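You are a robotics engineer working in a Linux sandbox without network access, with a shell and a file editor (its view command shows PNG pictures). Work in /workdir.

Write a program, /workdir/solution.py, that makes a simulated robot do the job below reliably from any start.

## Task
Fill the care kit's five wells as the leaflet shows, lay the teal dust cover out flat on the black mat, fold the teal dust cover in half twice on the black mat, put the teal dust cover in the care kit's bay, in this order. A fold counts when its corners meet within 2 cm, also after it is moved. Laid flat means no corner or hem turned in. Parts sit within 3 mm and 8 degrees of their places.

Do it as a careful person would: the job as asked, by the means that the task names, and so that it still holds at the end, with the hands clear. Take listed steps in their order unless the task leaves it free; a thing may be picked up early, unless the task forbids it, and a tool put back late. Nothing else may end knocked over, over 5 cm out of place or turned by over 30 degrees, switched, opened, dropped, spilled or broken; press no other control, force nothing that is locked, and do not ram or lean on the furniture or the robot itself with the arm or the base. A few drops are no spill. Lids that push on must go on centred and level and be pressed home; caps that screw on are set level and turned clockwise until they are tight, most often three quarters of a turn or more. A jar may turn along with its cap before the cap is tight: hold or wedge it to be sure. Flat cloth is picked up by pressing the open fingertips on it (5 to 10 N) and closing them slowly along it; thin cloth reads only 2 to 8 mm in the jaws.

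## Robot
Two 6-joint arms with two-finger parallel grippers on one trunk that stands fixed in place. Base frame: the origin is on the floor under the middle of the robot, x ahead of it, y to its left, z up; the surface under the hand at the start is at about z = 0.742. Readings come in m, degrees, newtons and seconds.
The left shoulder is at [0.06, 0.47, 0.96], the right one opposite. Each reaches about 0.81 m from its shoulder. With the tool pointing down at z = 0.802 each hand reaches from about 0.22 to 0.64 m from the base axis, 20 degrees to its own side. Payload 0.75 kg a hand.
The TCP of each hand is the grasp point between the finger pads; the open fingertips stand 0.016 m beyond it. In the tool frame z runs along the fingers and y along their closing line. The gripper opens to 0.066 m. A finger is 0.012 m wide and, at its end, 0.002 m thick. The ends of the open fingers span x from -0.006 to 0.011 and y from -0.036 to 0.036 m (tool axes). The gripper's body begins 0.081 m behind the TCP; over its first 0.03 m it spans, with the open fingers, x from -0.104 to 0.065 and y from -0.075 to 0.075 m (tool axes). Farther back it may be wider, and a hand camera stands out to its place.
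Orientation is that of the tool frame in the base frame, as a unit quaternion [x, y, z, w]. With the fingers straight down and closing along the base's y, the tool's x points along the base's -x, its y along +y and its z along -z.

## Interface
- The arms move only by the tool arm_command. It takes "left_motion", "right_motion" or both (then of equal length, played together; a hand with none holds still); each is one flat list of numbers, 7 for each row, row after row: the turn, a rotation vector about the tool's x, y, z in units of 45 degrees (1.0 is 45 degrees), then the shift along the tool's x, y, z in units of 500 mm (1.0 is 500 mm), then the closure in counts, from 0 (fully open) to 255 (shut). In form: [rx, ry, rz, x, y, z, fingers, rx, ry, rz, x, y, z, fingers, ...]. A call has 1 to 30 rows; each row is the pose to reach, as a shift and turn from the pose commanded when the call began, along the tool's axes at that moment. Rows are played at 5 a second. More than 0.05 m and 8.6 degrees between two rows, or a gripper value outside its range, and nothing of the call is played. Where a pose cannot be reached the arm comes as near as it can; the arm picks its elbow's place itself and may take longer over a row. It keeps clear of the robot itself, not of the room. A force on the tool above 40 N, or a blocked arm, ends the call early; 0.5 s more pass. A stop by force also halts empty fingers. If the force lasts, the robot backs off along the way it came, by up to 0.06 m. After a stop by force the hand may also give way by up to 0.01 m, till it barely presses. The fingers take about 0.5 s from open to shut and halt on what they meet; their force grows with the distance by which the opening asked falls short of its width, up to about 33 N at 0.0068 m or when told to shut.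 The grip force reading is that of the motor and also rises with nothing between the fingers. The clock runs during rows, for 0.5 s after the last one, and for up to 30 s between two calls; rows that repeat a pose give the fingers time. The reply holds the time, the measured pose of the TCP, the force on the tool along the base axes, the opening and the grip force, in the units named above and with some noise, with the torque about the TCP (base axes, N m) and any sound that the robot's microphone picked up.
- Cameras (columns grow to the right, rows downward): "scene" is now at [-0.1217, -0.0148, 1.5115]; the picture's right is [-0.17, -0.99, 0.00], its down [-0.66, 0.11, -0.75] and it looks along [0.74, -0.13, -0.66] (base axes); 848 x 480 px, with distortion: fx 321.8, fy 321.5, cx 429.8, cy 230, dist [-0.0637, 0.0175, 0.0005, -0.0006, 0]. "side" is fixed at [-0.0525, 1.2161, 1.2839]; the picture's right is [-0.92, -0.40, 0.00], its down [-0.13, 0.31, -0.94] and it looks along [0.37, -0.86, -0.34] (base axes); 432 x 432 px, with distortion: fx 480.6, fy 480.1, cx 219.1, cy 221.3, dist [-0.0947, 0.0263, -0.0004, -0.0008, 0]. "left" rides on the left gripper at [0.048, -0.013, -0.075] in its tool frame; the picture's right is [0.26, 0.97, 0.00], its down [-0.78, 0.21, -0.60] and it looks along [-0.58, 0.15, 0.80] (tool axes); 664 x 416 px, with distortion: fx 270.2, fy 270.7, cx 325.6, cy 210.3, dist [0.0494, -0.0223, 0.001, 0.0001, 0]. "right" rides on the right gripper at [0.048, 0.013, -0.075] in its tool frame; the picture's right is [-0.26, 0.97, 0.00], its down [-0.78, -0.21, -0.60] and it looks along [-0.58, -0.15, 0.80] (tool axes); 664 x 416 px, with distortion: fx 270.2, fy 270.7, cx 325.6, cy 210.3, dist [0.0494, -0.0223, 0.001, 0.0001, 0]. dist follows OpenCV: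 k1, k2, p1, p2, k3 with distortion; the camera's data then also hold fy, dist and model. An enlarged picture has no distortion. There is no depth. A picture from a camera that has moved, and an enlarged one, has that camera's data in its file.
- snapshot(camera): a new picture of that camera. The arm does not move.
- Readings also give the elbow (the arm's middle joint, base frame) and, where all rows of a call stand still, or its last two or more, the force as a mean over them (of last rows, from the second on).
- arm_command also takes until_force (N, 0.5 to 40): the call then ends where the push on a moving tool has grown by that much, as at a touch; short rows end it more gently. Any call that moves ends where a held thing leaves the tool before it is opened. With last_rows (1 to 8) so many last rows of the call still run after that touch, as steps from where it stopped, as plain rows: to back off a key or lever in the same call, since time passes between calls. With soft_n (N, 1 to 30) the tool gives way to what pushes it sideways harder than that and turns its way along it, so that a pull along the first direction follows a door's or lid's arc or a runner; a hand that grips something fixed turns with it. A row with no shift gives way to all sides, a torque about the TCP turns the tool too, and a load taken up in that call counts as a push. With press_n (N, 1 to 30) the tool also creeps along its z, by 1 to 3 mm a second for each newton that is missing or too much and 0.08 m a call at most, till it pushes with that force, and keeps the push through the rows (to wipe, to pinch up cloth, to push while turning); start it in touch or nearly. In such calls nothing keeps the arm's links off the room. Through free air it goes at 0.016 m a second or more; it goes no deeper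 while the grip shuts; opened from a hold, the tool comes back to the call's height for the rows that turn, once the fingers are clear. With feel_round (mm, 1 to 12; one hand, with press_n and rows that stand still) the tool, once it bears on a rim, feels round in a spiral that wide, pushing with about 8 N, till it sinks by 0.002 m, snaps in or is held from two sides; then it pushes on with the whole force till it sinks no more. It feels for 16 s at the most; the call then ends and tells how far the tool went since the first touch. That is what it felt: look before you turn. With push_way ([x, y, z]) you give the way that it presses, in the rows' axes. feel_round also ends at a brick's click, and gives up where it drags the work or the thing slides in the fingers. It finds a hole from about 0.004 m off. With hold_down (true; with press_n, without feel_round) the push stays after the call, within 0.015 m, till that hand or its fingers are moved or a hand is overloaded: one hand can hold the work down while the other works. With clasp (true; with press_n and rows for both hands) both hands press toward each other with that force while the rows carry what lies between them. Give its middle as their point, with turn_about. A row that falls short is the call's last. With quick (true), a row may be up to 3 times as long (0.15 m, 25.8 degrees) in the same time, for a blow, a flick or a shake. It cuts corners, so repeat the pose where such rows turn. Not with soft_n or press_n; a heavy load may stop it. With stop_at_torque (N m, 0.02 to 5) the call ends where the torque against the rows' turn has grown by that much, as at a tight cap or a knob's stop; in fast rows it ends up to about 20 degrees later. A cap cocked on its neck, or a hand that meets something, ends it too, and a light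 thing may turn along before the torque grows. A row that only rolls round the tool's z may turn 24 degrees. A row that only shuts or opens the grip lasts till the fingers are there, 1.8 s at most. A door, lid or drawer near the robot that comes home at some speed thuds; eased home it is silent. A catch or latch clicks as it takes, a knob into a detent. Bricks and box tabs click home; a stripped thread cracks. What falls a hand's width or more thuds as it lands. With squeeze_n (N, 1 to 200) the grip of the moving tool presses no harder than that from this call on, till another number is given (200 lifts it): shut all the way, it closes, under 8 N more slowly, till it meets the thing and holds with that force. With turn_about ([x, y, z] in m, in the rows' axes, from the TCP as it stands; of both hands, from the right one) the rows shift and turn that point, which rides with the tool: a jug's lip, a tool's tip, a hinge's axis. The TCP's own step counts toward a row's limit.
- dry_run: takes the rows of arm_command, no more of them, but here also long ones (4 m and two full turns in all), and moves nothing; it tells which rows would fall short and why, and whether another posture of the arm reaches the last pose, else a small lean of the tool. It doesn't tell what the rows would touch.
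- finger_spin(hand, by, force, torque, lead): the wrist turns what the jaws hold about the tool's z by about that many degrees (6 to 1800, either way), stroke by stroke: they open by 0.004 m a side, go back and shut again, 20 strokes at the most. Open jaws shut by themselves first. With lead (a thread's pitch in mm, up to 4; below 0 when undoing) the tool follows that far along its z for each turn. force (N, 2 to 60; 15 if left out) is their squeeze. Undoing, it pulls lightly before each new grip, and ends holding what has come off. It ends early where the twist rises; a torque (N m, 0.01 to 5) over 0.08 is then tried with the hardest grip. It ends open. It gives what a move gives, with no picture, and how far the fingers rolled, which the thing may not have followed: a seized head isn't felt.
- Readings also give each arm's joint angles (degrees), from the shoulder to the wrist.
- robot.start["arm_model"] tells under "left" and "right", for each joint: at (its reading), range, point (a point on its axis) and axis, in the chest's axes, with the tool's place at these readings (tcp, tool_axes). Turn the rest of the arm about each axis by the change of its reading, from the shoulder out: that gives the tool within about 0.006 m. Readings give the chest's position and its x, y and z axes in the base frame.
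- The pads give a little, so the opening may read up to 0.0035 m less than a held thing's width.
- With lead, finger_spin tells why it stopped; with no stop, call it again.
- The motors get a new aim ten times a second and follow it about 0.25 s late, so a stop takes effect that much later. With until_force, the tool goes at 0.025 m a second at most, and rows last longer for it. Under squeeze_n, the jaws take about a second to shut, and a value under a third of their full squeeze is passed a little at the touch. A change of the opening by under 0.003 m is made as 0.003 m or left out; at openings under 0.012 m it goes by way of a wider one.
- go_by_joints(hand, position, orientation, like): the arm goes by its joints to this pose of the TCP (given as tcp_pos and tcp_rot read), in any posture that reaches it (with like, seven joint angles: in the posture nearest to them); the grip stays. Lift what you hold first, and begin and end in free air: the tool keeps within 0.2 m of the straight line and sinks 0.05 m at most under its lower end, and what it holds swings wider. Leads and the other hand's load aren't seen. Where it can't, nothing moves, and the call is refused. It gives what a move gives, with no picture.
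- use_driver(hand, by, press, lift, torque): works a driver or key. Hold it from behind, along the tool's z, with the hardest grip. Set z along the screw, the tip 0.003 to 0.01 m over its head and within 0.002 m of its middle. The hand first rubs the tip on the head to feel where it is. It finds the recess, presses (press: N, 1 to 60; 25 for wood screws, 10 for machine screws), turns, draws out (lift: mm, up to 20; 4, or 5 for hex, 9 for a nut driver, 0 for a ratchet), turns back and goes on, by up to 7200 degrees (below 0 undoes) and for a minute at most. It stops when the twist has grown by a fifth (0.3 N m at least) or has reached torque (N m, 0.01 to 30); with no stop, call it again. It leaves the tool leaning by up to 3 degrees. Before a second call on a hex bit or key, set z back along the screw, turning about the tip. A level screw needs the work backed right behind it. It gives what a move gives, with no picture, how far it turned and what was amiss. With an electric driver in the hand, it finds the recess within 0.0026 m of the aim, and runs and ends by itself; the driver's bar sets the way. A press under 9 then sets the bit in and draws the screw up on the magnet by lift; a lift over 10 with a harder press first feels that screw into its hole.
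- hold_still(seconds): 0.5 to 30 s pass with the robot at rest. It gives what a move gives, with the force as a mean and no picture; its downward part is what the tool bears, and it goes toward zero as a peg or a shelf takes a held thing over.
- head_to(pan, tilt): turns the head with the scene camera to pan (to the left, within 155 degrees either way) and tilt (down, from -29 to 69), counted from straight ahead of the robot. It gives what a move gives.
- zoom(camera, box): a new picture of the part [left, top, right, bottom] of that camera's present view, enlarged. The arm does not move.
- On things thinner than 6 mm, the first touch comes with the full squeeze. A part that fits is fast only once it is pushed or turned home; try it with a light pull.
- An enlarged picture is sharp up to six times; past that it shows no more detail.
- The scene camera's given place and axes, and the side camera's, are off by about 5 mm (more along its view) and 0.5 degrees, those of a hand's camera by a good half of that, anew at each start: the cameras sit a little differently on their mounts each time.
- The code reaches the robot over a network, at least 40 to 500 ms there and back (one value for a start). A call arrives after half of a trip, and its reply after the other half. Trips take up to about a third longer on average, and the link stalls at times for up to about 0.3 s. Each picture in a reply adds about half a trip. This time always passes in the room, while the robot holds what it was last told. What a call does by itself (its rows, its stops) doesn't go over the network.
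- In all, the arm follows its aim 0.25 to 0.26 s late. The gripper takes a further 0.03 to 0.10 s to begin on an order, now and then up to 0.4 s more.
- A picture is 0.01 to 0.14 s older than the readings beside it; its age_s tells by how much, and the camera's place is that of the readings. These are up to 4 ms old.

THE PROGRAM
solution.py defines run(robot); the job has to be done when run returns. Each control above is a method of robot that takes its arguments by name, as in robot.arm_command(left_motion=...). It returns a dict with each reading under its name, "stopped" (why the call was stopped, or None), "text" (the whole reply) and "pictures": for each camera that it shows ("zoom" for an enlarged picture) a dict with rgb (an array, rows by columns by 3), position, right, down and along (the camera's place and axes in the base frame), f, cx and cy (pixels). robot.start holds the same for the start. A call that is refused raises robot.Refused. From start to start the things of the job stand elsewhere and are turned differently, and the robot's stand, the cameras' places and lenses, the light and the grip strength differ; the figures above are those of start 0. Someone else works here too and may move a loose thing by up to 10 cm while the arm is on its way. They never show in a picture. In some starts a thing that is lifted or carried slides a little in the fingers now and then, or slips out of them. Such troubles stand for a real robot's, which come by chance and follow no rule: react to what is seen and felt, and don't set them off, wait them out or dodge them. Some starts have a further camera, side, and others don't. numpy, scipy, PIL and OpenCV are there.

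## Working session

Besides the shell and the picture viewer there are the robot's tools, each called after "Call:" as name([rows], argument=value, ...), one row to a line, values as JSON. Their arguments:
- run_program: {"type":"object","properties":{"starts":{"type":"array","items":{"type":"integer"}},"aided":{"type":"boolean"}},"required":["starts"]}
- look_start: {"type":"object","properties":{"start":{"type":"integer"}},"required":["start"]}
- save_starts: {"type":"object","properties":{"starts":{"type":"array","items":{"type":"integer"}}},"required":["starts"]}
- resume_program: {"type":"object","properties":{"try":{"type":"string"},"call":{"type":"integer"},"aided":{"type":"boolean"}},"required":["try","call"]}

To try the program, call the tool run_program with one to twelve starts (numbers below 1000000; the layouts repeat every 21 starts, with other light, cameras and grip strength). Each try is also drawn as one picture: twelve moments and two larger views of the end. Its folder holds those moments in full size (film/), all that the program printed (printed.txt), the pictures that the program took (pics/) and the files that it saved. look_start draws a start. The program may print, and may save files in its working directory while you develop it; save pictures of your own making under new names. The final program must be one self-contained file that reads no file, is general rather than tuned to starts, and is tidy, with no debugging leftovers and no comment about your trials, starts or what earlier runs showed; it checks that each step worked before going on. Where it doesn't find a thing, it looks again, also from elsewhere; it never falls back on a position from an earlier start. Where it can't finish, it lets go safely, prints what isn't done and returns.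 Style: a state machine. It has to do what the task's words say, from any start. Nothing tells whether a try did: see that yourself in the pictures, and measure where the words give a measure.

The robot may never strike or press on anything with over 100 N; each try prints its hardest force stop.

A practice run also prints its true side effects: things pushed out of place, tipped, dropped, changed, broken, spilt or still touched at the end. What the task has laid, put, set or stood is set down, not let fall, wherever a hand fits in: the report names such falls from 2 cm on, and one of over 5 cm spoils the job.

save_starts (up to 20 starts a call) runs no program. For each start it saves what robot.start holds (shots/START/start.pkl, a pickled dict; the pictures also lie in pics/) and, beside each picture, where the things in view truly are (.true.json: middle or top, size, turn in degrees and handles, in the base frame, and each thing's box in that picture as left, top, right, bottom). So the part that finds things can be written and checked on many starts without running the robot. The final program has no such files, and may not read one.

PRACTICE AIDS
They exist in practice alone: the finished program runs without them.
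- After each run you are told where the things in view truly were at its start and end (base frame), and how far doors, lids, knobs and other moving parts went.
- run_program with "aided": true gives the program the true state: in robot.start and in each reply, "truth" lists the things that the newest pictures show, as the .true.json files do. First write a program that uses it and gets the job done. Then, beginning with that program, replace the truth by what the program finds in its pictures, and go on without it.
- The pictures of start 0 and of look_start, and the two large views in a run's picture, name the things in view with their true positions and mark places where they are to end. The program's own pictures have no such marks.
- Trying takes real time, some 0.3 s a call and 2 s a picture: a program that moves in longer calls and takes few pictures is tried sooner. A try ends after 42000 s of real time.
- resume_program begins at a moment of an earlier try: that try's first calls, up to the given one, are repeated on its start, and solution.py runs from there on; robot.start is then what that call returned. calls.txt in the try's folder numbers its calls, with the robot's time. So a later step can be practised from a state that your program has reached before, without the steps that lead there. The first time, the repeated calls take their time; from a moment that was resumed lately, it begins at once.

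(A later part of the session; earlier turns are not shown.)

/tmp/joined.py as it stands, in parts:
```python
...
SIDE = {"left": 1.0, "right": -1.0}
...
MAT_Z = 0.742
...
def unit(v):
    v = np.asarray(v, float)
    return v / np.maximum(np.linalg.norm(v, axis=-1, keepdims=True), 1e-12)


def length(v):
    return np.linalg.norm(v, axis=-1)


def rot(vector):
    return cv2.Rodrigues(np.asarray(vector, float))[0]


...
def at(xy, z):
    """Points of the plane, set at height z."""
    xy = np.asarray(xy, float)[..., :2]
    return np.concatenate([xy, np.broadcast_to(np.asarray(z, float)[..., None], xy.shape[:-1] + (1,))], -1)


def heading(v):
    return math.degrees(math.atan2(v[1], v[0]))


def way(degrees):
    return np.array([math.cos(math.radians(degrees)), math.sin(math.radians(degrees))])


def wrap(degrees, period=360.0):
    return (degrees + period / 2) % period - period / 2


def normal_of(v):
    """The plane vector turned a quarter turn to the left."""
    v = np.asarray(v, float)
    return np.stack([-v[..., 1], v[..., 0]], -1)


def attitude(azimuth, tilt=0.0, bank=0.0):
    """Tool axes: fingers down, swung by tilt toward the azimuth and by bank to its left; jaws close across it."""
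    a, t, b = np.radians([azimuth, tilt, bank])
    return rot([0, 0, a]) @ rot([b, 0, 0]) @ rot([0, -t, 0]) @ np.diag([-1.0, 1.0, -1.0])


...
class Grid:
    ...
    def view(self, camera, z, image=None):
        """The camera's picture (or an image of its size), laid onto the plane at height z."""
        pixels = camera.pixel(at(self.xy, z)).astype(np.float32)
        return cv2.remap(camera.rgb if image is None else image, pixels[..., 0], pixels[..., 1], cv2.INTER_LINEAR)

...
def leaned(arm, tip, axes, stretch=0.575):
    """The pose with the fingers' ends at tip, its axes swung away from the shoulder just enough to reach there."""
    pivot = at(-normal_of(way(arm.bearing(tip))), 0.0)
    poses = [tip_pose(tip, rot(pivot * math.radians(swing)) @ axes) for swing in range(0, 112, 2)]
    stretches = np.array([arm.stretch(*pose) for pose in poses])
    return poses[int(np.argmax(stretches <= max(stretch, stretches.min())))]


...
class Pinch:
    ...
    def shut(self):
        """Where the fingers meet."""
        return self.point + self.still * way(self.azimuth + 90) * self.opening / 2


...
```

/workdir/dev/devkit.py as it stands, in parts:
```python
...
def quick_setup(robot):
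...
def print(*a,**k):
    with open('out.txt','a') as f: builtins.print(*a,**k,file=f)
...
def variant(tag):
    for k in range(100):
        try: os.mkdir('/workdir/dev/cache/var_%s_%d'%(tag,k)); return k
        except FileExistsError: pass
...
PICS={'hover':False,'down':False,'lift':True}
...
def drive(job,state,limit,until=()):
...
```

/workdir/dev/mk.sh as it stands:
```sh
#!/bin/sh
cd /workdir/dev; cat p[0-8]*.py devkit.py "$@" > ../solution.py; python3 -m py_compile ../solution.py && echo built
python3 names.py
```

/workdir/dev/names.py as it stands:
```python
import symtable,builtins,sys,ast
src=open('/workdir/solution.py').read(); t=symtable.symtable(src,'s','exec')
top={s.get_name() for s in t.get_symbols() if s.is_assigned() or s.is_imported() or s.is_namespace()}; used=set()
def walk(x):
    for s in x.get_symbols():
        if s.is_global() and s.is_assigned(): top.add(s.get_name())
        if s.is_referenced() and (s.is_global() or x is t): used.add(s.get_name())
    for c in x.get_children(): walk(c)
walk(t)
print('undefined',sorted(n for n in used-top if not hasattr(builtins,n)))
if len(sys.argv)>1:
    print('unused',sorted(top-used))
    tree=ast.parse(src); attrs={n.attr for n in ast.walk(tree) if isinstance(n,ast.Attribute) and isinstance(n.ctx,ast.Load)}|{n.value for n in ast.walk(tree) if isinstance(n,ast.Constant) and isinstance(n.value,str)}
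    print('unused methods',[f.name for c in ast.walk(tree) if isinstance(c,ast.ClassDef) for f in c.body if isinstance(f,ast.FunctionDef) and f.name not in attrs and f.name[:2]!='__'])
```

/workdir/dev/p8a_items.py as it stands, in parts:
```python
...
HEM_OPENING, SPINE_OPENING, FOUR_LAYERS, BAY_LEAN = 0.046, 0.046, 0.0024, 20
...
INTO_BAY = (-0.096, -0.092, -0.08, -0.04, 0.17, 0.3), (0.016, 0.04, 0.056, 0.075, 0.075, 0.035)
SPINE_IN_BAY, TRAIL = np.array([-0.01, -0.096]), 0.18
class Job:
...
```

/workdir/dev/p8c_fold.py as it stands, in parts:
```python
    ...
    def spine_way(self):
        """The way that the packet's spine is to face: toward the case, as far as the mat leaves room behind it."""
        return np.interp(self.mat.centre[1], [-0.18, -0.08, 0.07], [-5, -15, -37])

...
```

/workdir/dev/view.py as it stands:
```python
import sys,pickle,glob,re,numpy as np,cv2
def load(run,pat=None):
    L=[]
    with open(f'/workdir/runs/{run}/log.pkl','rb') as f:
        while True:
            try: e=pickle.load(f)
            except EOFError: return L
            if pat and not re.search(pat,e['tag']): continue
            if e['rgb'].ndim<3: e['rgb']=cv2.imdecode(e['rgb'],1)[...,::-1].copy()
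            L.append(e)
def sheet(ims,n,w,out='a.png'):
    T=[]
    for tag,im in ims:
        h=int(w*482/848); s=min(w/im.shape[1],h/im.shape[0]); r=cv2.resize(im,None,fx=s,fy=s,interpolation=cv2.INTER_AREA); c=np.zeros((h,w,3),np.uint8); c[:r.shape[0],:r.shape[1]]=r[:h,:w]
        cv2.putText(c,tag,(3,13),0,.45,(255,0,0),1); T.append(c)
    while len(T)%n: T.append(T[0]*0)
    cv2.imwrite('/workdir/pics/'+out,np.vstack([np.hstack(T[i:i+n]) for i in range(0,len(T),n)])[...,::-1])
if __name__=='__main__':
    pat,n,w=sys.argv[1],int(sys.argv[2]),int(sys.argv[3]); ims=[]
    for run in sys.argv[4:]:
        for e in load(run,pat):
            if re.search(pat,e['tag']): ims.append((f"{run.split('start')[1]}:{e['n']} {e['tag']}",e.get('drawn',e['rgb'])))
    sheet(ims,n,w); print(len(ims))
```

```bash
cd /workdir/runs; d=$(ls -d 1[2-9]*_start* | tail -1); echo $d; grep -h "^F \|TROUBLE\|SLIP\|Error" $d/out.txt | cut -c1-150; cd ../dev; python3 view.py '^(half|bay)$' 3 600 $d
```

```text
124_start3
F mat      [[9, 3, 1], [-2, 1, 1], [-2, 0, 6], [-5, -4, 4]] GAP 16 plan 16 top 20 
F spine    w 10.8 tip [-8, -2, 6]
F regripped [[7, 3, 1], [-4, 1, 1], [3, 1, 6], [-6, -5, 4]] GAP 16 plan 16 top 20 
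F half     [[1, 1, 2], [-5, -1, 1], [11, 9, 22], [-6, -9, 3]] GAP 31 plan 25 top 145 
F laid     [[-1, 0, 3], [-8, -1, 4], [18, 12, 8], [-8, -11, 7]] GAP 35 plan 35 top 42 from bay [67, 80]
F bay      [[0, 0, 3], [-8, -1, 4], [17, 12, 8], [-9, -11, 8]] GAP 34 plan 34 top 45 from bay [68, 78]
F light h 13 z [12.6 12.7 13.3] moved y [0, 0, 0, 0] x [0, 0, 0, 0]
F tidy     [[0, 0, 3], [-8, -1, 4], [17, 12, 8], [-9, -11, 8]] GAP 34 plan 34 top 45 
F light h 11 z [10.  11.4 12.7] moved y [0, 0, 0, 0] x [0, 0, 0, 0]
F tidy     [[0, 0, 3], [-8, -1, 4], [17, 12, 8], [-9, -11, 8]] GAP 34 plan 34 top 45 
F light h 10 z [ 9.3  9.7 10.9] moved y [0, 0, 0, 0] x [0, 0, 0, 0]
F tidy     [[0, 0, 3], [-8, -1, 4], [17, 12, 8], [-9, -11, 8]] GAP 34 plan 34 top 45 
F light h 8 z [8.1 8.4 8.6] moved y [0, 0, 0, 0] x [0, 0, 0, 0]
F tidy     [[0, 0, 3], [-8, -1, 4], [17, 12, 8], [-9, -11, 8]] GAP 34 plan 34 top 45 
F light h 6 z [6.7 6.4 7.6] moved y [0, 0, 2, 0] x [0, 0, -1, 0]
F tidy     [[0, 0, 3], [-7, -1, 4], [15, 11, 7], [-8, -11, 8]] GAP 32 plan 32 top 45 
F light h 5 z [4.4 6.8 5.1] moved y [6, 6, 7, 6] x [-4, -4, -3, -4]
F tidy     [[0, 0, 3], [-7, -1, 4], [14, 12, 9], [-8, -11, 8]] GAP 32 plan 32 top 41 
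3
```

View /workdir/pics/a.png

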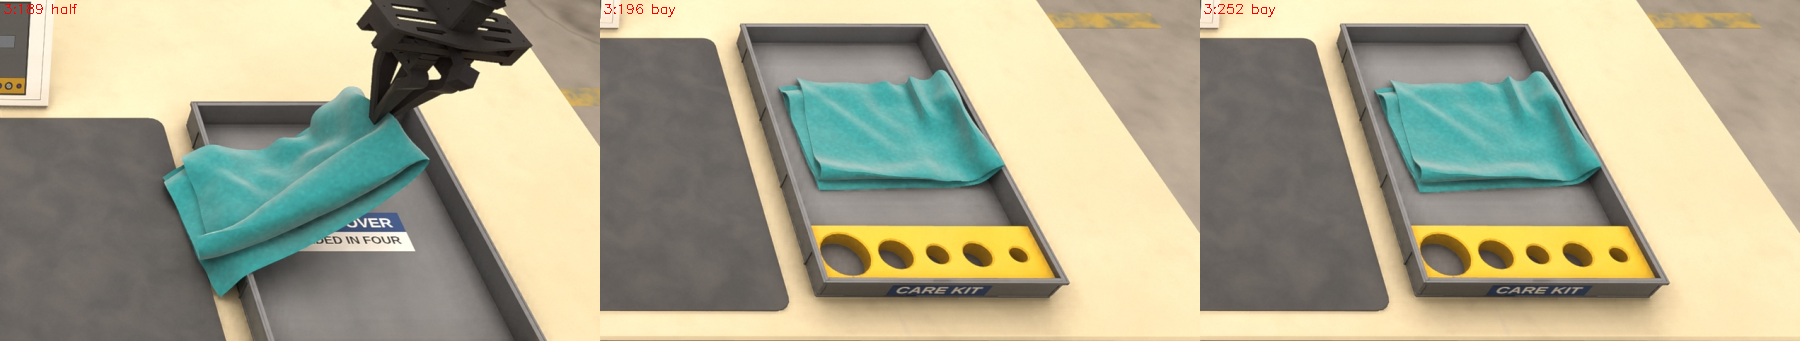

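```bash
cd /workdir/dev; python3 - <<'E'
import view
ims=[]
for s in (1,3,4,6,7,10):
    L=view.load('123_start%d'%s,'^(wide|close)$')
    ims+=[('%d %s'%(s,e['tag']),e['rgb']) for e in L[:2]]
view.sheet(ims,4,450,'b.png')
E
```

```text
(no output)
```

```bash
cd /workdir/dev; cat > exp62.py <<'E'
Job.tidy=lambda job:None
_carry=carry
def carry(rig,paths,speed=.13): _carry(rig,paths,SPEED or speed)
SPEED=0
def run(robot):
    global JOB,INTO_BAY,TRAIL,SPEED,BAY_LEAN
    spy,job,rig=quick_setup(robot); JOB=job; PICS.clear(); k=variant('e62_%s'%start_key0(job))
    openside=-SIDE[job.far]*normal_of(way(job.spine_way()))
    if k==0: INTO_BAY=(-.096,-.09,.04,.09,.16,.22),(.016,.03,.035,.05,.052,.018)
    if k==1: INTO_BAY=(-.096,-.085,-.06,.16,.22),(.016,.04,.052,.052,.018)
    if k==2: job.spine.point=job.spine.point+.035*openside
    if k==3: job.spine.point=job.spine.point-.035*openside
    if k==4: SPEED=.22
    if k==5: SPEED=.035
    print('F VARIANT',k)
    drive(job,'stow',1e9,('inspect','unfold','leave_cloth'))
def start_key0(job): return '%.4f'%job.mat.centre[0]
E
./mk.sh hooksm.py exp62.py
cat > last.sh <<'E'
#!/bin/bash
cd /workdir/runs; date; for d in $(ls -d 1[2-9]*_start* 2[0-9][0-9]_start* 2>/dev/null | tail -$1); do echo "-- $d"; grep -h "^F \($2\)\|TROUBLE\|SLIP\|Error" $d/out.txt | cut -c1-130; done
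E
chmod +x last.sh
```

```text
built
undefined []
```

Call:
resume_program(try="123_start3", call=177, aided=true)

```text
start 3: the program ran to its end; ended at 471 s after 20 calls; force stops 0; side effects: none; picture: runs/125_start3/film.png
truly, at the start (base frame, m): small grease tub middle [0.44, 0.466, 0.764], turned 74.0 degrees; oil dropper bottle middle [0.327, 0.223, 0.789], turned 61.0 degrees; spare tap tube middle [0.359, 0.294, 0.784], turned -77.0 degrees; push grease gun middle [0.532, 0.251, 0.789], turned 36.0 degrees; fuse vial middle [0.407, 0.275, 0.768], turned -98.0 degrees; teal dust cover middle [0.46, -0.152, 0.767], its own corners [[0.502, -0.112, 0.743], [0.579, -0.156, 0.743], [0.43, -0.1, 0.767], [0.304, -0.143, 0.743]], 20% lying open; black mat top [0.48, -0.08, 0.742], turned -90.0 degrees; care kit's bay top [0.515, -0.475, 0.744], turned -90.0 degrees
truly, at the end (base frame, m): small grease tub middle [0.44, 0.466, 0.764], turned 74.0 degrees; oil dropper bottle middle [0.336, 0.434, 0.757], turned -5.0 degrees; spare tap tube middle [0.403, 0.438, 0.751], turned -163.0 degrees; push grease gun middle [0.541, 0.415, 0.754], turned -11.0 degrees; fuse vial middle [0.409, 0.337, 0.748], turned -1.0 degrees; teal dust cover middle [0.514, -0.484, 0.748], its own corners [[0.577, -0.367, 0.749], [0.579, -0.368, 0.746], [0.583, -0.388, 0.755], [0.564, -0.366, 0.751]], 26% lying open; black mat top [0.48, -0.08, 0.742], turned -90.0 degrees; care kit's bay top [0.516, -0.478, 0.744], turned -90.0 degrees; care kit case middle [0.483, -0.478, 0.757], turned -90.0 degrees
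```

Call:
resume_program(try="123_start3", call=177, aided=true)

```text
start 3: the program ran to its end; ended at 470 s after 20 calls; force stops 0; side effects: none; picture: runs/126_start3/film.png
truly, at the start (base frame, m): small grease tub middle [0.44, 0.466, 0.764], turned 74.0 degrees; oil dropper bottle middle [0.327, 0.223, 0.789], turned 61.0 degrees; spare tap tube middle [0.359, 0.294, 0.784], turned -77.0 degrees; push grease gun middle [0.532, 0.251, 0.789], turned 36.0 degrees; fuse vial middle [0.407, 0.275, 0.768], turned -98.0 degrees; teal dust cover middle [0.46, -0.152, 0.767], its own corners [[0.502, -0.112, 0.743], [0.579, -0.156, 0.743], [0.43, -0.1, 0.767], [0.304, -0.143, 0.743]], 20% lying open; black mat top [0.48, -0.08, 0.742], turned -90.0 degrees; care kit's bay top [0.515, -0.475, 0.744], turned -90.0 degrees
truly, at the end (base frame, m): small grease tub middle [0.44, 0.466, 0.764], turned 74.0 degrees; oil dropper bottle middle [0.336, 0.434, 0.757], turned -5.0 degrees; spare tap tube middle [0.403, 0.438, 0.751], turned -163.0 degrees; push grease gun middle [0.541, 0.415, 0.754], turned -11.0 degrees; fuse vial middle [0.409, 0.337, 0.748], turned -1.0 degrees; teal dust cover middle [0.518, -0.482, 0.747], its own corners [[0.588, -0.369, 0.751], [0.59, -0.371, 0.746], [0.592, -0.39, 0.754], [0.573, -0.368, 0.752]], 26% lying open; black mat top [0.48, -0.08, 0.742], turned -90.0 degrees; care kit's bay top [0.517, -0.478, 0.744], turned -90.0 degrees; care kit case middle [0.484, -0.478, 0.757], turned -90.0 degrees
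```

Call:
resume_program(try="123_start3", call=177, aided=true)

```text
start 3: the program ran to its end; ended at 471 s after 20 calls; force stops 0; side effects: none; picture: runs/127_start3/film.png
truly, at the start (base frame, m): small grease tub middle [0.44, 0.466, 0.764], turned 74.0 degrees; oil dropper bottle middle [0.327, 0.223, 0.789], turned 61.0 degrees; spare tap tube middle [0.359, 0.294, 0.784], turned -77.0 degrees; push grease gun middle [0.532, 0.251, 0.789], turned 36.0 degrees; fuse vial middle [0.407, 0.275, 0.768], turned -98.0 degrees; teal dust cover middle [0.46, -0.152, 0.767], its own corners [[0.502, -0.112, 0.743], [0.579, -0.156, 0.743], [0.43, -0.1, 0.767], [0.304, -0.143, 0.743]], 20% lying open; black mat top [0.48, -0.08, 0.742], turned -90.0 degrees; care kit's bay top [0.515, -0.475, 0.744], turned -90.0 degrees
truly, at the end (base frame, m): small grease tub middle [0.44, 0.466, 0.764], turned 74.0 degrees; oil dropper bottle middle [0.336, 0.434, 0.757], turned -5.0 degrees; spare tap tube middle [0.403, 0.438, 0.751], turned -163.0 degrees; push grease gun middle [0.541, 0.415, 0.754], turned -11.0 degrees; fuse vial middle [0.409, 0.337, 0.748], turned -1.0 degrees; teal dust cover middle [0.488, -0.483, 0.749], its own corners [[0.57, -0.383, 0.747], [0.57, -0.385, 0.745], [0.581, -0.405, 0.745], [0.563, -0.38, 0.751]], 26% lying open; black mat top [0.48, -0.08, 0.742], turned -90.0 degrees; care kit's bay top [0.516, -0.477, 0.744], turned -90.0 degrees; care kit case middle [0.483, -0.477, 0.757], turned -90.0 degrees
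```

Call:
resume_program(try="123_start3", call=177, aided=true)

```text
start 3: the program ran to its end; ended at 472 s after 20 calls; force stops 0; side effects: none; picture: runs/128_start3/film.png
truly, at the start (base frame, m): small grease tub middle [0.44, 0.466, 0.764], turned 74.0 degrees; oil dropper bottle middle [0.327, 0.223, 0.789], turned 61.0 degrees; spare tap tube middle [0.359, 0.294, 0.784], turned -77.0 degrees; push grease gun middle [0.532, 0.251, 0.789], turned 36.0 degrees; fuse vial middle [0.407, 0.275, 0.768], turned -98.0 degrees; teal dust cover middle [0.46, -0.152, 0.767], its own corners [[0.502, -0.112, 0.743], [0.579, -0.156, 0.743], [0.43, -0.1, 0.767], [0.304, -0.143, 0.743]], 20% lying open; black mat top [0.48, -0.08, 0.742], turned -90.0 degrees; care kit's bay top [0.515, -0.475, 0.744], turned -90.0 degrees
truly, at the end (base frame, m): small grease tub middle [0.44, 0.466, 0.764], turned 74.0 degrees; oil dropper bottle middle [0.336, 0.434, 0.757], turned -5.0 degrees; spare tap tube middle [0.403, 0.438, 0.751], turned -163.0 degrees; push grease gun middle [0.541, 0.415, 0.754], turned -11.0 degrees; fuse vial middle [0.409, 0.337, 0.748], turned -1.0 degrees; teal dust cover middle [0.515, -0.476, 0.748], its own corners [[0.556, -0.362, 0.772], [0.558, -0.362, 0.769], [0.547, -0.364, 0.766], [0.541, -0.361, 0.765]], 26% lying open; black mat top [0.48, -0.08, 0.742], turned -90.0 degrees; care kit's bay top [0.516, -0.477, 0.744], turned -90.0 degrees; care kit case middle [0.483, -0.477, 0.757], turned -90.0 degrees
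```

Call:
resume_program(try="123_start3", call=177, aided=true)

```text
start 3: the program ran to its end; ended at 465 s after 20 calls; force stops 0; side effects: none; picture: runs/129_start3/film.png
truly, at the start (base frame, m): small grease tub middle [0.44, 0.466, 0.764], turned 74.0 degrees; oil dropper bottle middle [0.327, 0.223, 0.789], turned 61.0 degrees; spare tap tube middle [0.359, 0.294, 0.784], turned -77.0 degrees; push grease gun middle [0.532, 0.251, 0.789], turned 36.0 degrees; fuse vial middle [0.407, 0.275, 0.768], turned -98.0 degrees; teal dust cover middle [0.46, -0.152, 0.767], its own corners [[0.502, -0.112, 0.743], [0.579, -0.156, 0.743], [0.43, -0.1, 0.767], [0.304, -0.143, 0.743]], 20% lying open; black mat top [0.48, -0.08, 0.742], turned -90.0 degrees; care kit's bay top [0.515, -0.475, 0.744], turned -90.0 degrees
truly, at the end (base frame, m): small grease tub middle [0.44, 0.466, 0.764], turned 74.0 degrees; oil dropper bottle middle [0.336, 0.434, 0.757], turned -5.0 degrees; spare tap tube middle [0.403, 0.438, 0.751], turned -163.0 degrees; push grease gun middle [0.541, 0.415, 0.754], turned -11.0 degrees; fuse vial middle [0.409, 0.337, 0.748], turned -1.0 degrees; teal dust cover middle [0.52, -0.481, 0.748], its own corners [[0.586, -0.366, 0.748], [0.588, -0.371, 0.745], [0.595, -0.391, 0.747], [0.572, -0.365, 0.75]], 27% lying open; black mat top [0.48, -0.08, 0.742], turned -90.0 degrees; care kit's bay top [0.516, -0.477, 0.744], turned -90.0 degrees; care kit case middle [0.483, -0.477, 0.757], turned -90.0 degrees
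```

```bash
cd /workdir/dev; ./last.sh 5 'VAR\|regr\|half\|bay\|spine'; python3 view.py '^(half|bay)$' 4 450 $(cd ../runs; ls -d 1[2-9]*_start* | tail -5)
```

```text
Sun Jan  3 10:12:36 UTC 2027
-- 125_start3
F VARIANT 0
F spine    w 10.8 tip [-8, -2, 6]
F regripped [[7, 3, 1], [-4, 1, 1], [3, 1, 6], [-6, -6, 4]] GAP 16 plan 16 top 19 
F half     [[-4, 2, 1], [-5, 0, 2], [15, 7, 8], [-6, -8, 3]] GAP 27 plan 26 top 57 
F bay      [[-4, 3, 4], [-5, 1, 7], [16, 7, 13], [-6, -12, 9]] GAP 29 plan 29 top 30 from bay [59, 104]
-- 126_start3
F VARIANT 1
F spine    w 9.9 tip [-8, -2, 7]
F regripped [[7, 3, 1], [-4, 1, 1], [3, 0, 6], [-6, -5, 4]] GAP 16 plan 16 top 19 
F half     [[-5, 1, 1], [-6, 0, 2], [16, 9, 9], [-5, -10, 5]] GAP 29 plan 28 top 78 
F bay      [[-3, 4, 4], [-5, 2, 9], [16, 6, 12], [-7, -13, 10]] GAP 29 plan 29 top 21 from bay [69, 102]
-- 127_start3
F VARIANT 2
F spine    w 5.1 tip [-7, -3, 6]
F regripped [[6, 2, 1], [-5, 0, 1], [7, 4, 5], [-8, -7, 4]] GAP 18 plan 18 top 28 
F half     [[-3, -1, 1], [-7, -1, 1], [17, 9, 4], [-8, -6, 3]] GAP 29 plan 29 top 101 
F bay      [[-3, -1, 3], [-5, -1, 5], [17, 10, 3], [-8, -8, 9]] GAP 31 plan 31 top 28 from bay [54, 88]
-- 128_start3
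F VARIANT 3
F spine    w 3.0 tip [-12, 1, 6]
F regripped [[7, 4, 1], [-4, 2, 1], [1, -1, 6], [-5, -5, 4]] GAP 16 plan 15 top 28 
F half     [[-3, 7, 1], [-5, 4, 3], [7, -3, 5], [2, -9, 4]] GAP 17 plan 17 top 101 
F bay      [[0, 8, 27], [0, 6, 30], [2, -4, 24], [-1, -9, 23]] GAP 17 plan 17 top 30 from bay [34, 114]
-- 129_start3
F VARIANT 4
F spine    w 10.8 tip [-8, -2, 6]
F regripped [[7, 3, 1], [-4, 1, 1], [3, 0, 6], [-6, -5, 4]] GAP 16 plan 16 top 19 
F half     [[-1, 2, 1], [-7, 0, 1], [17, 8, 12], [-8, -10, 3]] GAP 31 plan 30 top 98 
F bay      [[-2, 3, 3], [-7, 1, 6], [18, 10, 5], [-8, -13, 8]] GAP 35 plan 35 top 22 from bay [68, 103]
10
```

View /workdir/pics/a.png

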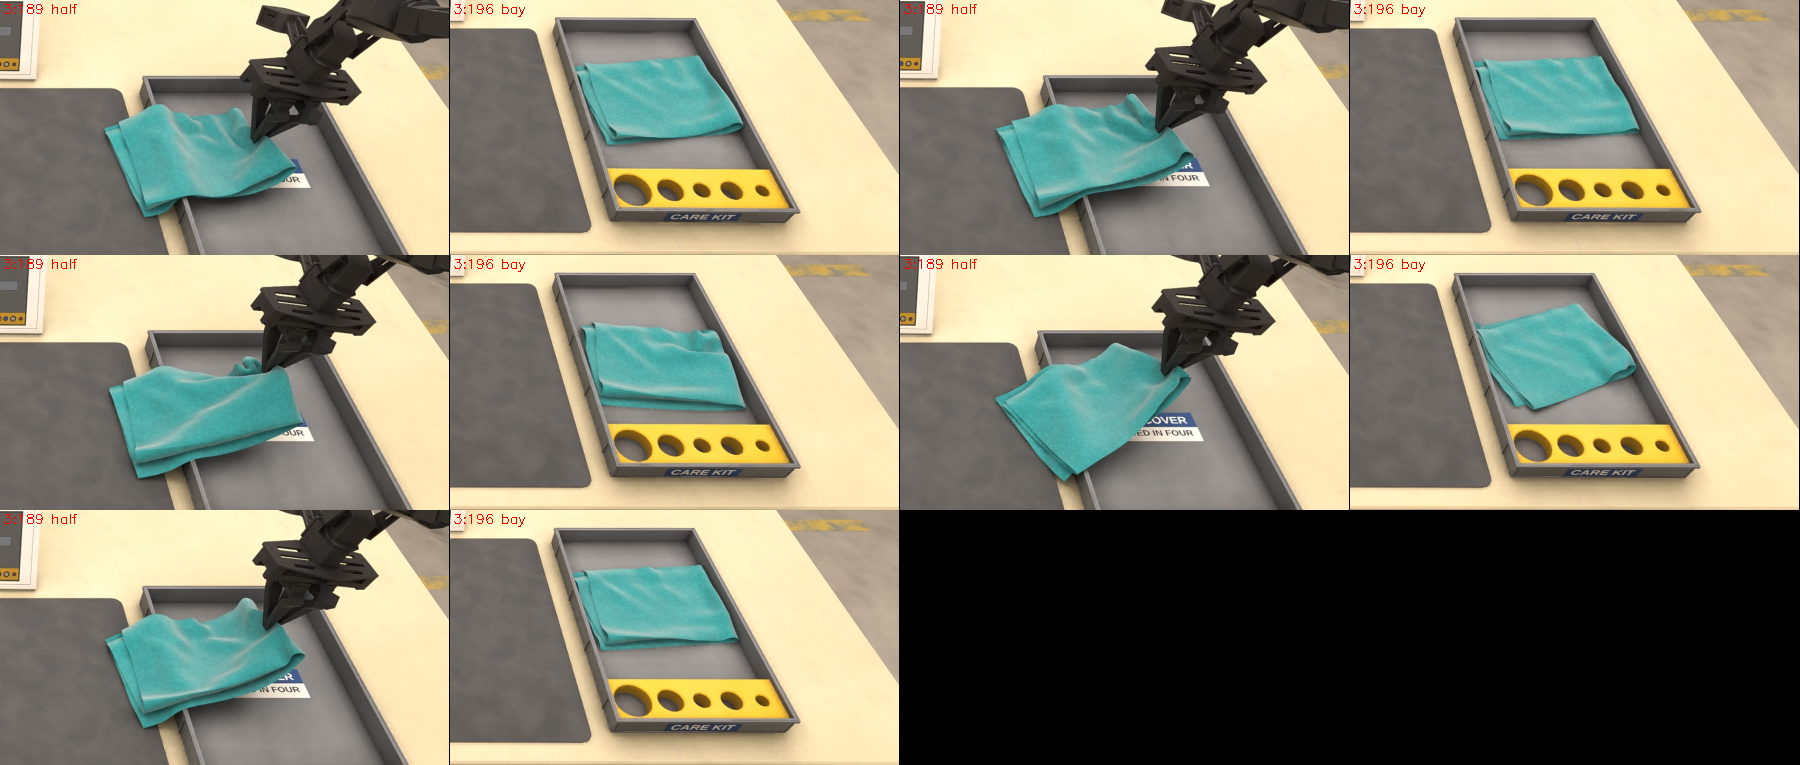

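```bash
cd /workdir/dev; cat > exp63.py <<'E'
Job.tidy=lambda job:None
OFF=LEAD=0
def trail_path(self, plan):
    side=SIDE[self.far]; beta=side*math.degrees(math.atan(OFF/.11))
    end, start, out, paths = self.kit.bay + SPINE_IN_BAY+[side*OFF,0], plan.shut(), way(self.spine_way()+beta), []
    shares = np.linspace(0, 1, 25)[:, None]
    for swerve in np.arange(-.1, 0.25, 0.01):
        knots = start, start + 0.09 * out, end + [swerve, 0.5 * (start[1] - end[1])], end
        spots = sum(math.comb(3, k) * shares ** k * (1 - shares) ** (3 - k) * knot for k, knot in enumerate(knots))
        tail, turns = start - TRAIL * out, []
        for spot in spots:
            tail = spot - TRAIL * unit(spot - tail)
            turns.append(wrap(heading(spot - tail) - heading(out)))
        paths.append((abs(wrap(heading(out) + turns[-1] + 95-beta)), swerve, spots, turns))
    *_, spots, turns = min(paths)
    print("F swerve", _)
    turns = np.array(turns) * wrap(-90 +beta- heading(out)) / turns[-1]-LEAD*np.interp(shares[:,0],[0,.15,.8,1],[0,1,1,0])
    heights = np.minimum(np.interp(spots[:, 1] - self.kit.bay[1], *INTO_BAY), 0.02 + 0.8 * length(spots - start))
    return [leaned(self.rig["right"], at(spot, MAT_Z + height),
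                   rot([math.radians(BAY_LEAN) * max(0.0, 2 * share - 1), 0, 0])
                   @ attitude(plan.azimuth + turn, plan.tilt * max(0.0, 1 - 2 * share)), 0.58)
            for spot, height, turn, share in zip(spots, heights, turns, shares[:, 0])]
Job.trail_path=trail_path
Job.squaring=lambda s,e:0.
def run(robot):
    global JOB,INTO_BAY,OFF,LEAD
    spy,job,rig=quick_setup(robot); JOB=job; PICS.clear(); k=variant('e63_%.4f'%job.mat.centre[0])
    OFF,LEAD=((0,25),(.035,0),(.055,0),(0,-25))[k]
    INTO_BAY=(-.096,-.085,-.06,.16,.22),(.016,.04,.06,.06,.025)
    job.spine.point=job.spine.point+OFF*SIDE[job.far]*normal_of(way(job.spine_way()))
    print('F VARIANT',OFF,LEAD)
    drive(job,'stow',1e9,('inspect','unfold','leave_cloth'))
E
./mk.sh hooksm.py exp63.py
```

```text
built
undefined []
```

Call:
resume_program(try="123_start3", call=177, aided=true)

```text
start 3: the program ran to its end; ended at 470 s after 20 calls; force stops 0; side effects: none; picture: runs/130_start3/film.png
truly, at the start (base frame, m): small grease tub middle [0.44, 0.466, 0.764], turned 74.0 degrees; oil dropper bottle middle [0.327, 0.223, 0.789], turned 61.0 degrees; spare tap tube middle [0.359, 0.294, 0.784], turned -77.0 degrees; push grease gun middle [0.532, 0.251, 0.789], turned 36.0 degrees; fuse vial middle [0.407, 0.275, 0.768], turned -98.0 degrees; teal dust cover middle [0.46, -0.152, 0.767], its own corners [[0.502, -0.112, 0.743], [0.579, -0.156, 0.743], [0.43, -0.1, 0.767], [0.304, -0.143, 0.743]], 20% lying open; black mat top [0.48, -0.08, 0.742], turned -90.0 degrees; care kit's bay top [0.515, -0.475, 0.744], turned -90.0 degrees
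truly, at the end (base frame, m): small grease tub middle [0.44, 0.466, 0.764], turned 74.0 degrees; oil dropper bottle middle [0.336, 0.434, 0.757], turned -5.0 degrees; spare tap tube middle [0.403, 0.438, 0.751], turned -163.0 degrees; push grease gun middle [0.541, 0.415, 0.754], turned -11.0 degrees; fuse vial middle [0.409, 0.337, 0.748], turned -1.0 degrees; teal dust cover middle [0.484, -0.488, 0.749], its own corners [[0.529, -0.363, 0.751], [0.532, -0.366, 0.746], [0.528, -0.377, 0.757], [0.512, -0.366, 0.751]], 26% lying open; black mat top [0.48, -0.08, 0.742], turned -90.0 degrees; care kit's bay top [0.516, -0.478, 0.744], turned -90.0 degrees; care kit case middle [0.483, -0.478, 0.757], turned -90.0 degrees
```

Call:
resume_program(try="123_start3", call=177, aided=true)

```text
start 3: the program ran to its end; ended at 472 s after 19 calls; force stops 0; side effects: none; picture: runs/131_start3/film.png
truly, at the start (base frame, m): small grease tub middle [0.44, 0.466, 0.764], turned 74.0 degrees; oil dropper bottle middle [0.327, 0.223, 0.789], turned 61.0 degrees; spare tap tube middle [0.359, 0.294, 0.784], turned -77.0 degrees; push grease gun middle [0.532, 0.251, 0.789], turned 36.0 degrees; fuse vial middle [0.407, 0.275, 0.768], turned -98.0 degrees; teal dust cover middle [0.46, -0.152, 0.767], its own corners [[0.502, -0.112, 0.743], [0.579, -0.156, 0.743], [0.43, -0.1, 0.767], [0.304, -0.143, 0.743]], 20% lying open; black mat top [0.48, -0.08, 0.742], turned -90.0 degrees; care kit's bay top [0.515, -0.475, 0.744], turned -90.0 degrees
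truly, at the end (base frame, m): small grease tub middle [0.44, 0.466, 0.764], turned 74.0 degrees; oil dropper bottle middle [0.336, 0.434, 0.757], turned -5.0 degrees; spare tap tube middle [0.403, 0.438, 0.751], turned -163.0 degrees; push grease gun middle [0.541, 0.415, 0.754], turned -11.0 degrees; fuse vial middle [0.409, 0.337, 0.748], turned -1.0 degrees; teal dust cover middle [0.498, -0.483, 0.748], its own corners [[0.561, -0.367, 0.751], [0.563, -0.368, 0.747], [0.55, -0.376, 0.753], [0.545, -0.368, 0.751]], 27% lying open; black mat top [0.48, -0.08, 0.742], turned -90.0 degrees; care kit's bay top [0.515, -0.477, 0.744], turned -90.0 degrees; care kit case middle [0.482, -0.477, 0.757], turned -90.0 degrees
```

Call:
resume_program(try="123_start3", call=177, aided=true)

```text
start 3: the program ran to its end; ended at 471 s after 22 calls; force stops 0; side effects: none; picture: runs/132_start3/film.png
truly, at the start (base frame, m): small grease tub middle [0.44, 0.466, 0.764], turned 74.0 degrees; oil dropper bottle middle [0.327, 0.223, 0.789], turned 61.0 degrees; spare tap tube middle [0.359, 0.294, 0.784], turned -77.0 degrees; push grease gun middle [0.532, 0.251, 0.789], turned 36.0 degrees; fuse vial middle [0.407, 0.275, 0.768], turned -98.0 degrees; teal dust cover middle [0.46, -0.152, 0.767], its own corners [[0.502, -0.112, 0.743], [0.579, -0.156, 0.743], [0.43, -0.1, 0.767], [0.304, -0.143, 0.743]], 20% lying open; black mat top [0.48, -0.08, 0.742], turned -90.0 degrees; care kit's bay top [0.515, -0.475, 0.744], turned -90.0 degrees
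truly, at the end (base frame, m): small grease tub middle [0.44, 0.466, 0.764], turned 74.0 degrees; oil dropper bottle middle [0.336, 0.434, 0.757], turned -5.0 degrees; spare tap tube middle [0.403, 0.438, 0.751], turned -163.0 degrees; push grease gun middle [0.541, 0.415, 0.754], turned -11.0 degrees; fuse vial middle [0.409, 0.337, 0.748], turned -1.0 degrees; teal dust cover middle [0.492, -0.48, 0.747], its own corners [[0.555, -0.364, 0.754], [0.558, -0.364, 0.748], [0.543, -0.372, 0.754], [0.538, -0.364, 0.752]], 27% lying open; black mat top [0.48, -0.08, 0.742], turned -90.0 degrees; care kit's bay top [0.516, -0.479, 0.744], turned -90.0 degrees; care kit case middle [0.483, -0.479, 0.757], turned -90.0 degrees
```

Call:
resume_program(try="123_start3", call=177, aided=true)

```text
start 3: the program ran to its end; ended at 471 s after 19 calls; force stops 0; side effects: none; picture: runs/133_start3/film.png
truly, at the start (base frame, m): small grease tub middle [0.44, 0.466, 0.764], turned 74.0 degrees; oil dropper bottle middle [0.327, 0.223, 0.789], turned 61.0 degrees; spare tap tube middle [0.359, 0.294, 0.784], turned -77.0 degrees; push grease gun middle [0.532, 0.251, 0.789], turned 36.0 degrees; fuse vial middle [0.407, 0.275, 0.768], turned -98.0 degrees; teal dust cover middle [0.46, -0.152, 0.767], its own corners [[0.502, -0.112, 0.743], [0.579, -0.156, 0.743], [0.43, -0.1, 0.767], [0.304, -0.143, 0.743]], 20% lying open; black mat top [0.48, -0.08, 0.742], turned -90.0 degrees; care kit's bay top [0.515, -0.475, 0.744], turned -90.0 degrees
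truly, at the end (base frame, m): small grease tub middle [0.44, 0.466, 0.764], turned 74.0 degrees; oil dropper bottle middle [0.336, 0.434, 0.757], turned -5.0 degrees; spare tap tube middle [0.403, 0.438, 0.751], turned -163.0 degrees; push grease gun middle [0.541, 0.415, 0.754], turned -11.0 degrees; fuse vial middle [0.409, 0.337, 0.748], turned -1.0 degrees; teal dust cover middle [0.531, -0.474, 0.748], its own corners [[0.567, -0.362, 0.775], [0.57, -0.363, 0.773], [0.562, -0.366, 0.771], [0.553, -0.362, 0.775]], 26% lying open; black mat top [0.48, -0.08, 0.742], turned -90.0 degrees; care kit's bay top [0.516, -0.478, 0.744], turned -90.0 degrees; care kit case middle [0.483, -0.477, 0.757], turned -90.0 degrees
```

```bash
cd /workdir/dev; ./last.sh 4 'VAR\|regr\|half\|bay\|spine\|swer'; python3 view.py '^(half|bay)$' 4 450 $(cd ../runs; ls -d 1[2-9]*_start* | tail -4)
```

```text
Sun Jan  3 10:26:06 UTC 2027
-- 130_start3
F VARIANT 0 25
F spine    w 4.1 tip [-11, 2, 7]
F regripped [[6, 3, 1], [-5, 1, 1], [5, 2, 6], [-7, -6, 4]] GAP 16 plan 16 top 30 
F swerve [0.31548373190406664, np.float64(0.0999999999999999)]
F half     [[-1, 4, 1], [-5, 2, 1], [8, 3, 9], [-3, -9, 4]] GAP 17 plan 16 top 106 
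F bay      [[-2, 7, 4], [-5, 4, 9], [9, 3, 15], [-2, -13, 9]] GAP 21 plan 20 top 45 from bay [8, 108]
-- 131_start3
F VARIANT 0.035 0
F spine    w 9.2 tip [-10, 1, 6]
F regripped [[8, 4, 1], [-3, 2, 1], [0, -1, 7], [-5, -5, 4]] GAP 16 plan 16 top 19 
F swerve [5.699373165922253, np.float64(0.23999999999999985)]
F half     [[-2, 6, 1], [-4, 2, 2], [6, -1, 6], [-1, -7, 5]] GAP 14 plan 13 top 87 
F bay      [[-2, 8, 5], [-3, 6, 9], [6, -5, 11], [-2, -10, 9]] GAP 18 plan 18 top 28 from bay [38, 107]
-- 132_start3
F VARIANT 0.055 0
F spine    w 3.7 tip [-11, -1, 6]
F regripped [[7, 5, 1], [-4, 3, 1], [3, -2, 6], [-6, -6, 4]] GAP 17 plan 17 top 25 
F swerve [13.610595142770336, np.float64(0.23999999999999985)]
F half     [[-4, 9, 1], [-4, 4, 3], [8, -3, 5], [0, -9, 4]] GAP 19 plan 18 top 72 
F bay      [[-2, 10, 6], [-2, 7, 12], [6, -6, 12], [-2, -10, 10]] GAP 20 plan 20 top 18 from bay [32, 110]
-- 133_start3
F VARIANT 0 -25
F spine    w 4.6 tip [-9, -1, 8]
F regripped [[8, 6, 1], [-3, 4, 1], [1, -3, 6], [-5, -6, 4]] GAP 17 plan 17 top 36 
F swerve [0.14258524561952868, np.float64(0.12999999999999987)]
F half     [[-4, 7, 1], [-4, 2, 2], [8, 0, 5], [0, -8, 4]] GAP 16 plan 16 top 76 
F bay      [[0, 7, 31], [-1, 4, 33], [3, -1, 29], [-1, -10, 33]] GAP 17 plan 17 top 33 from bay [46, 113]
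8
```

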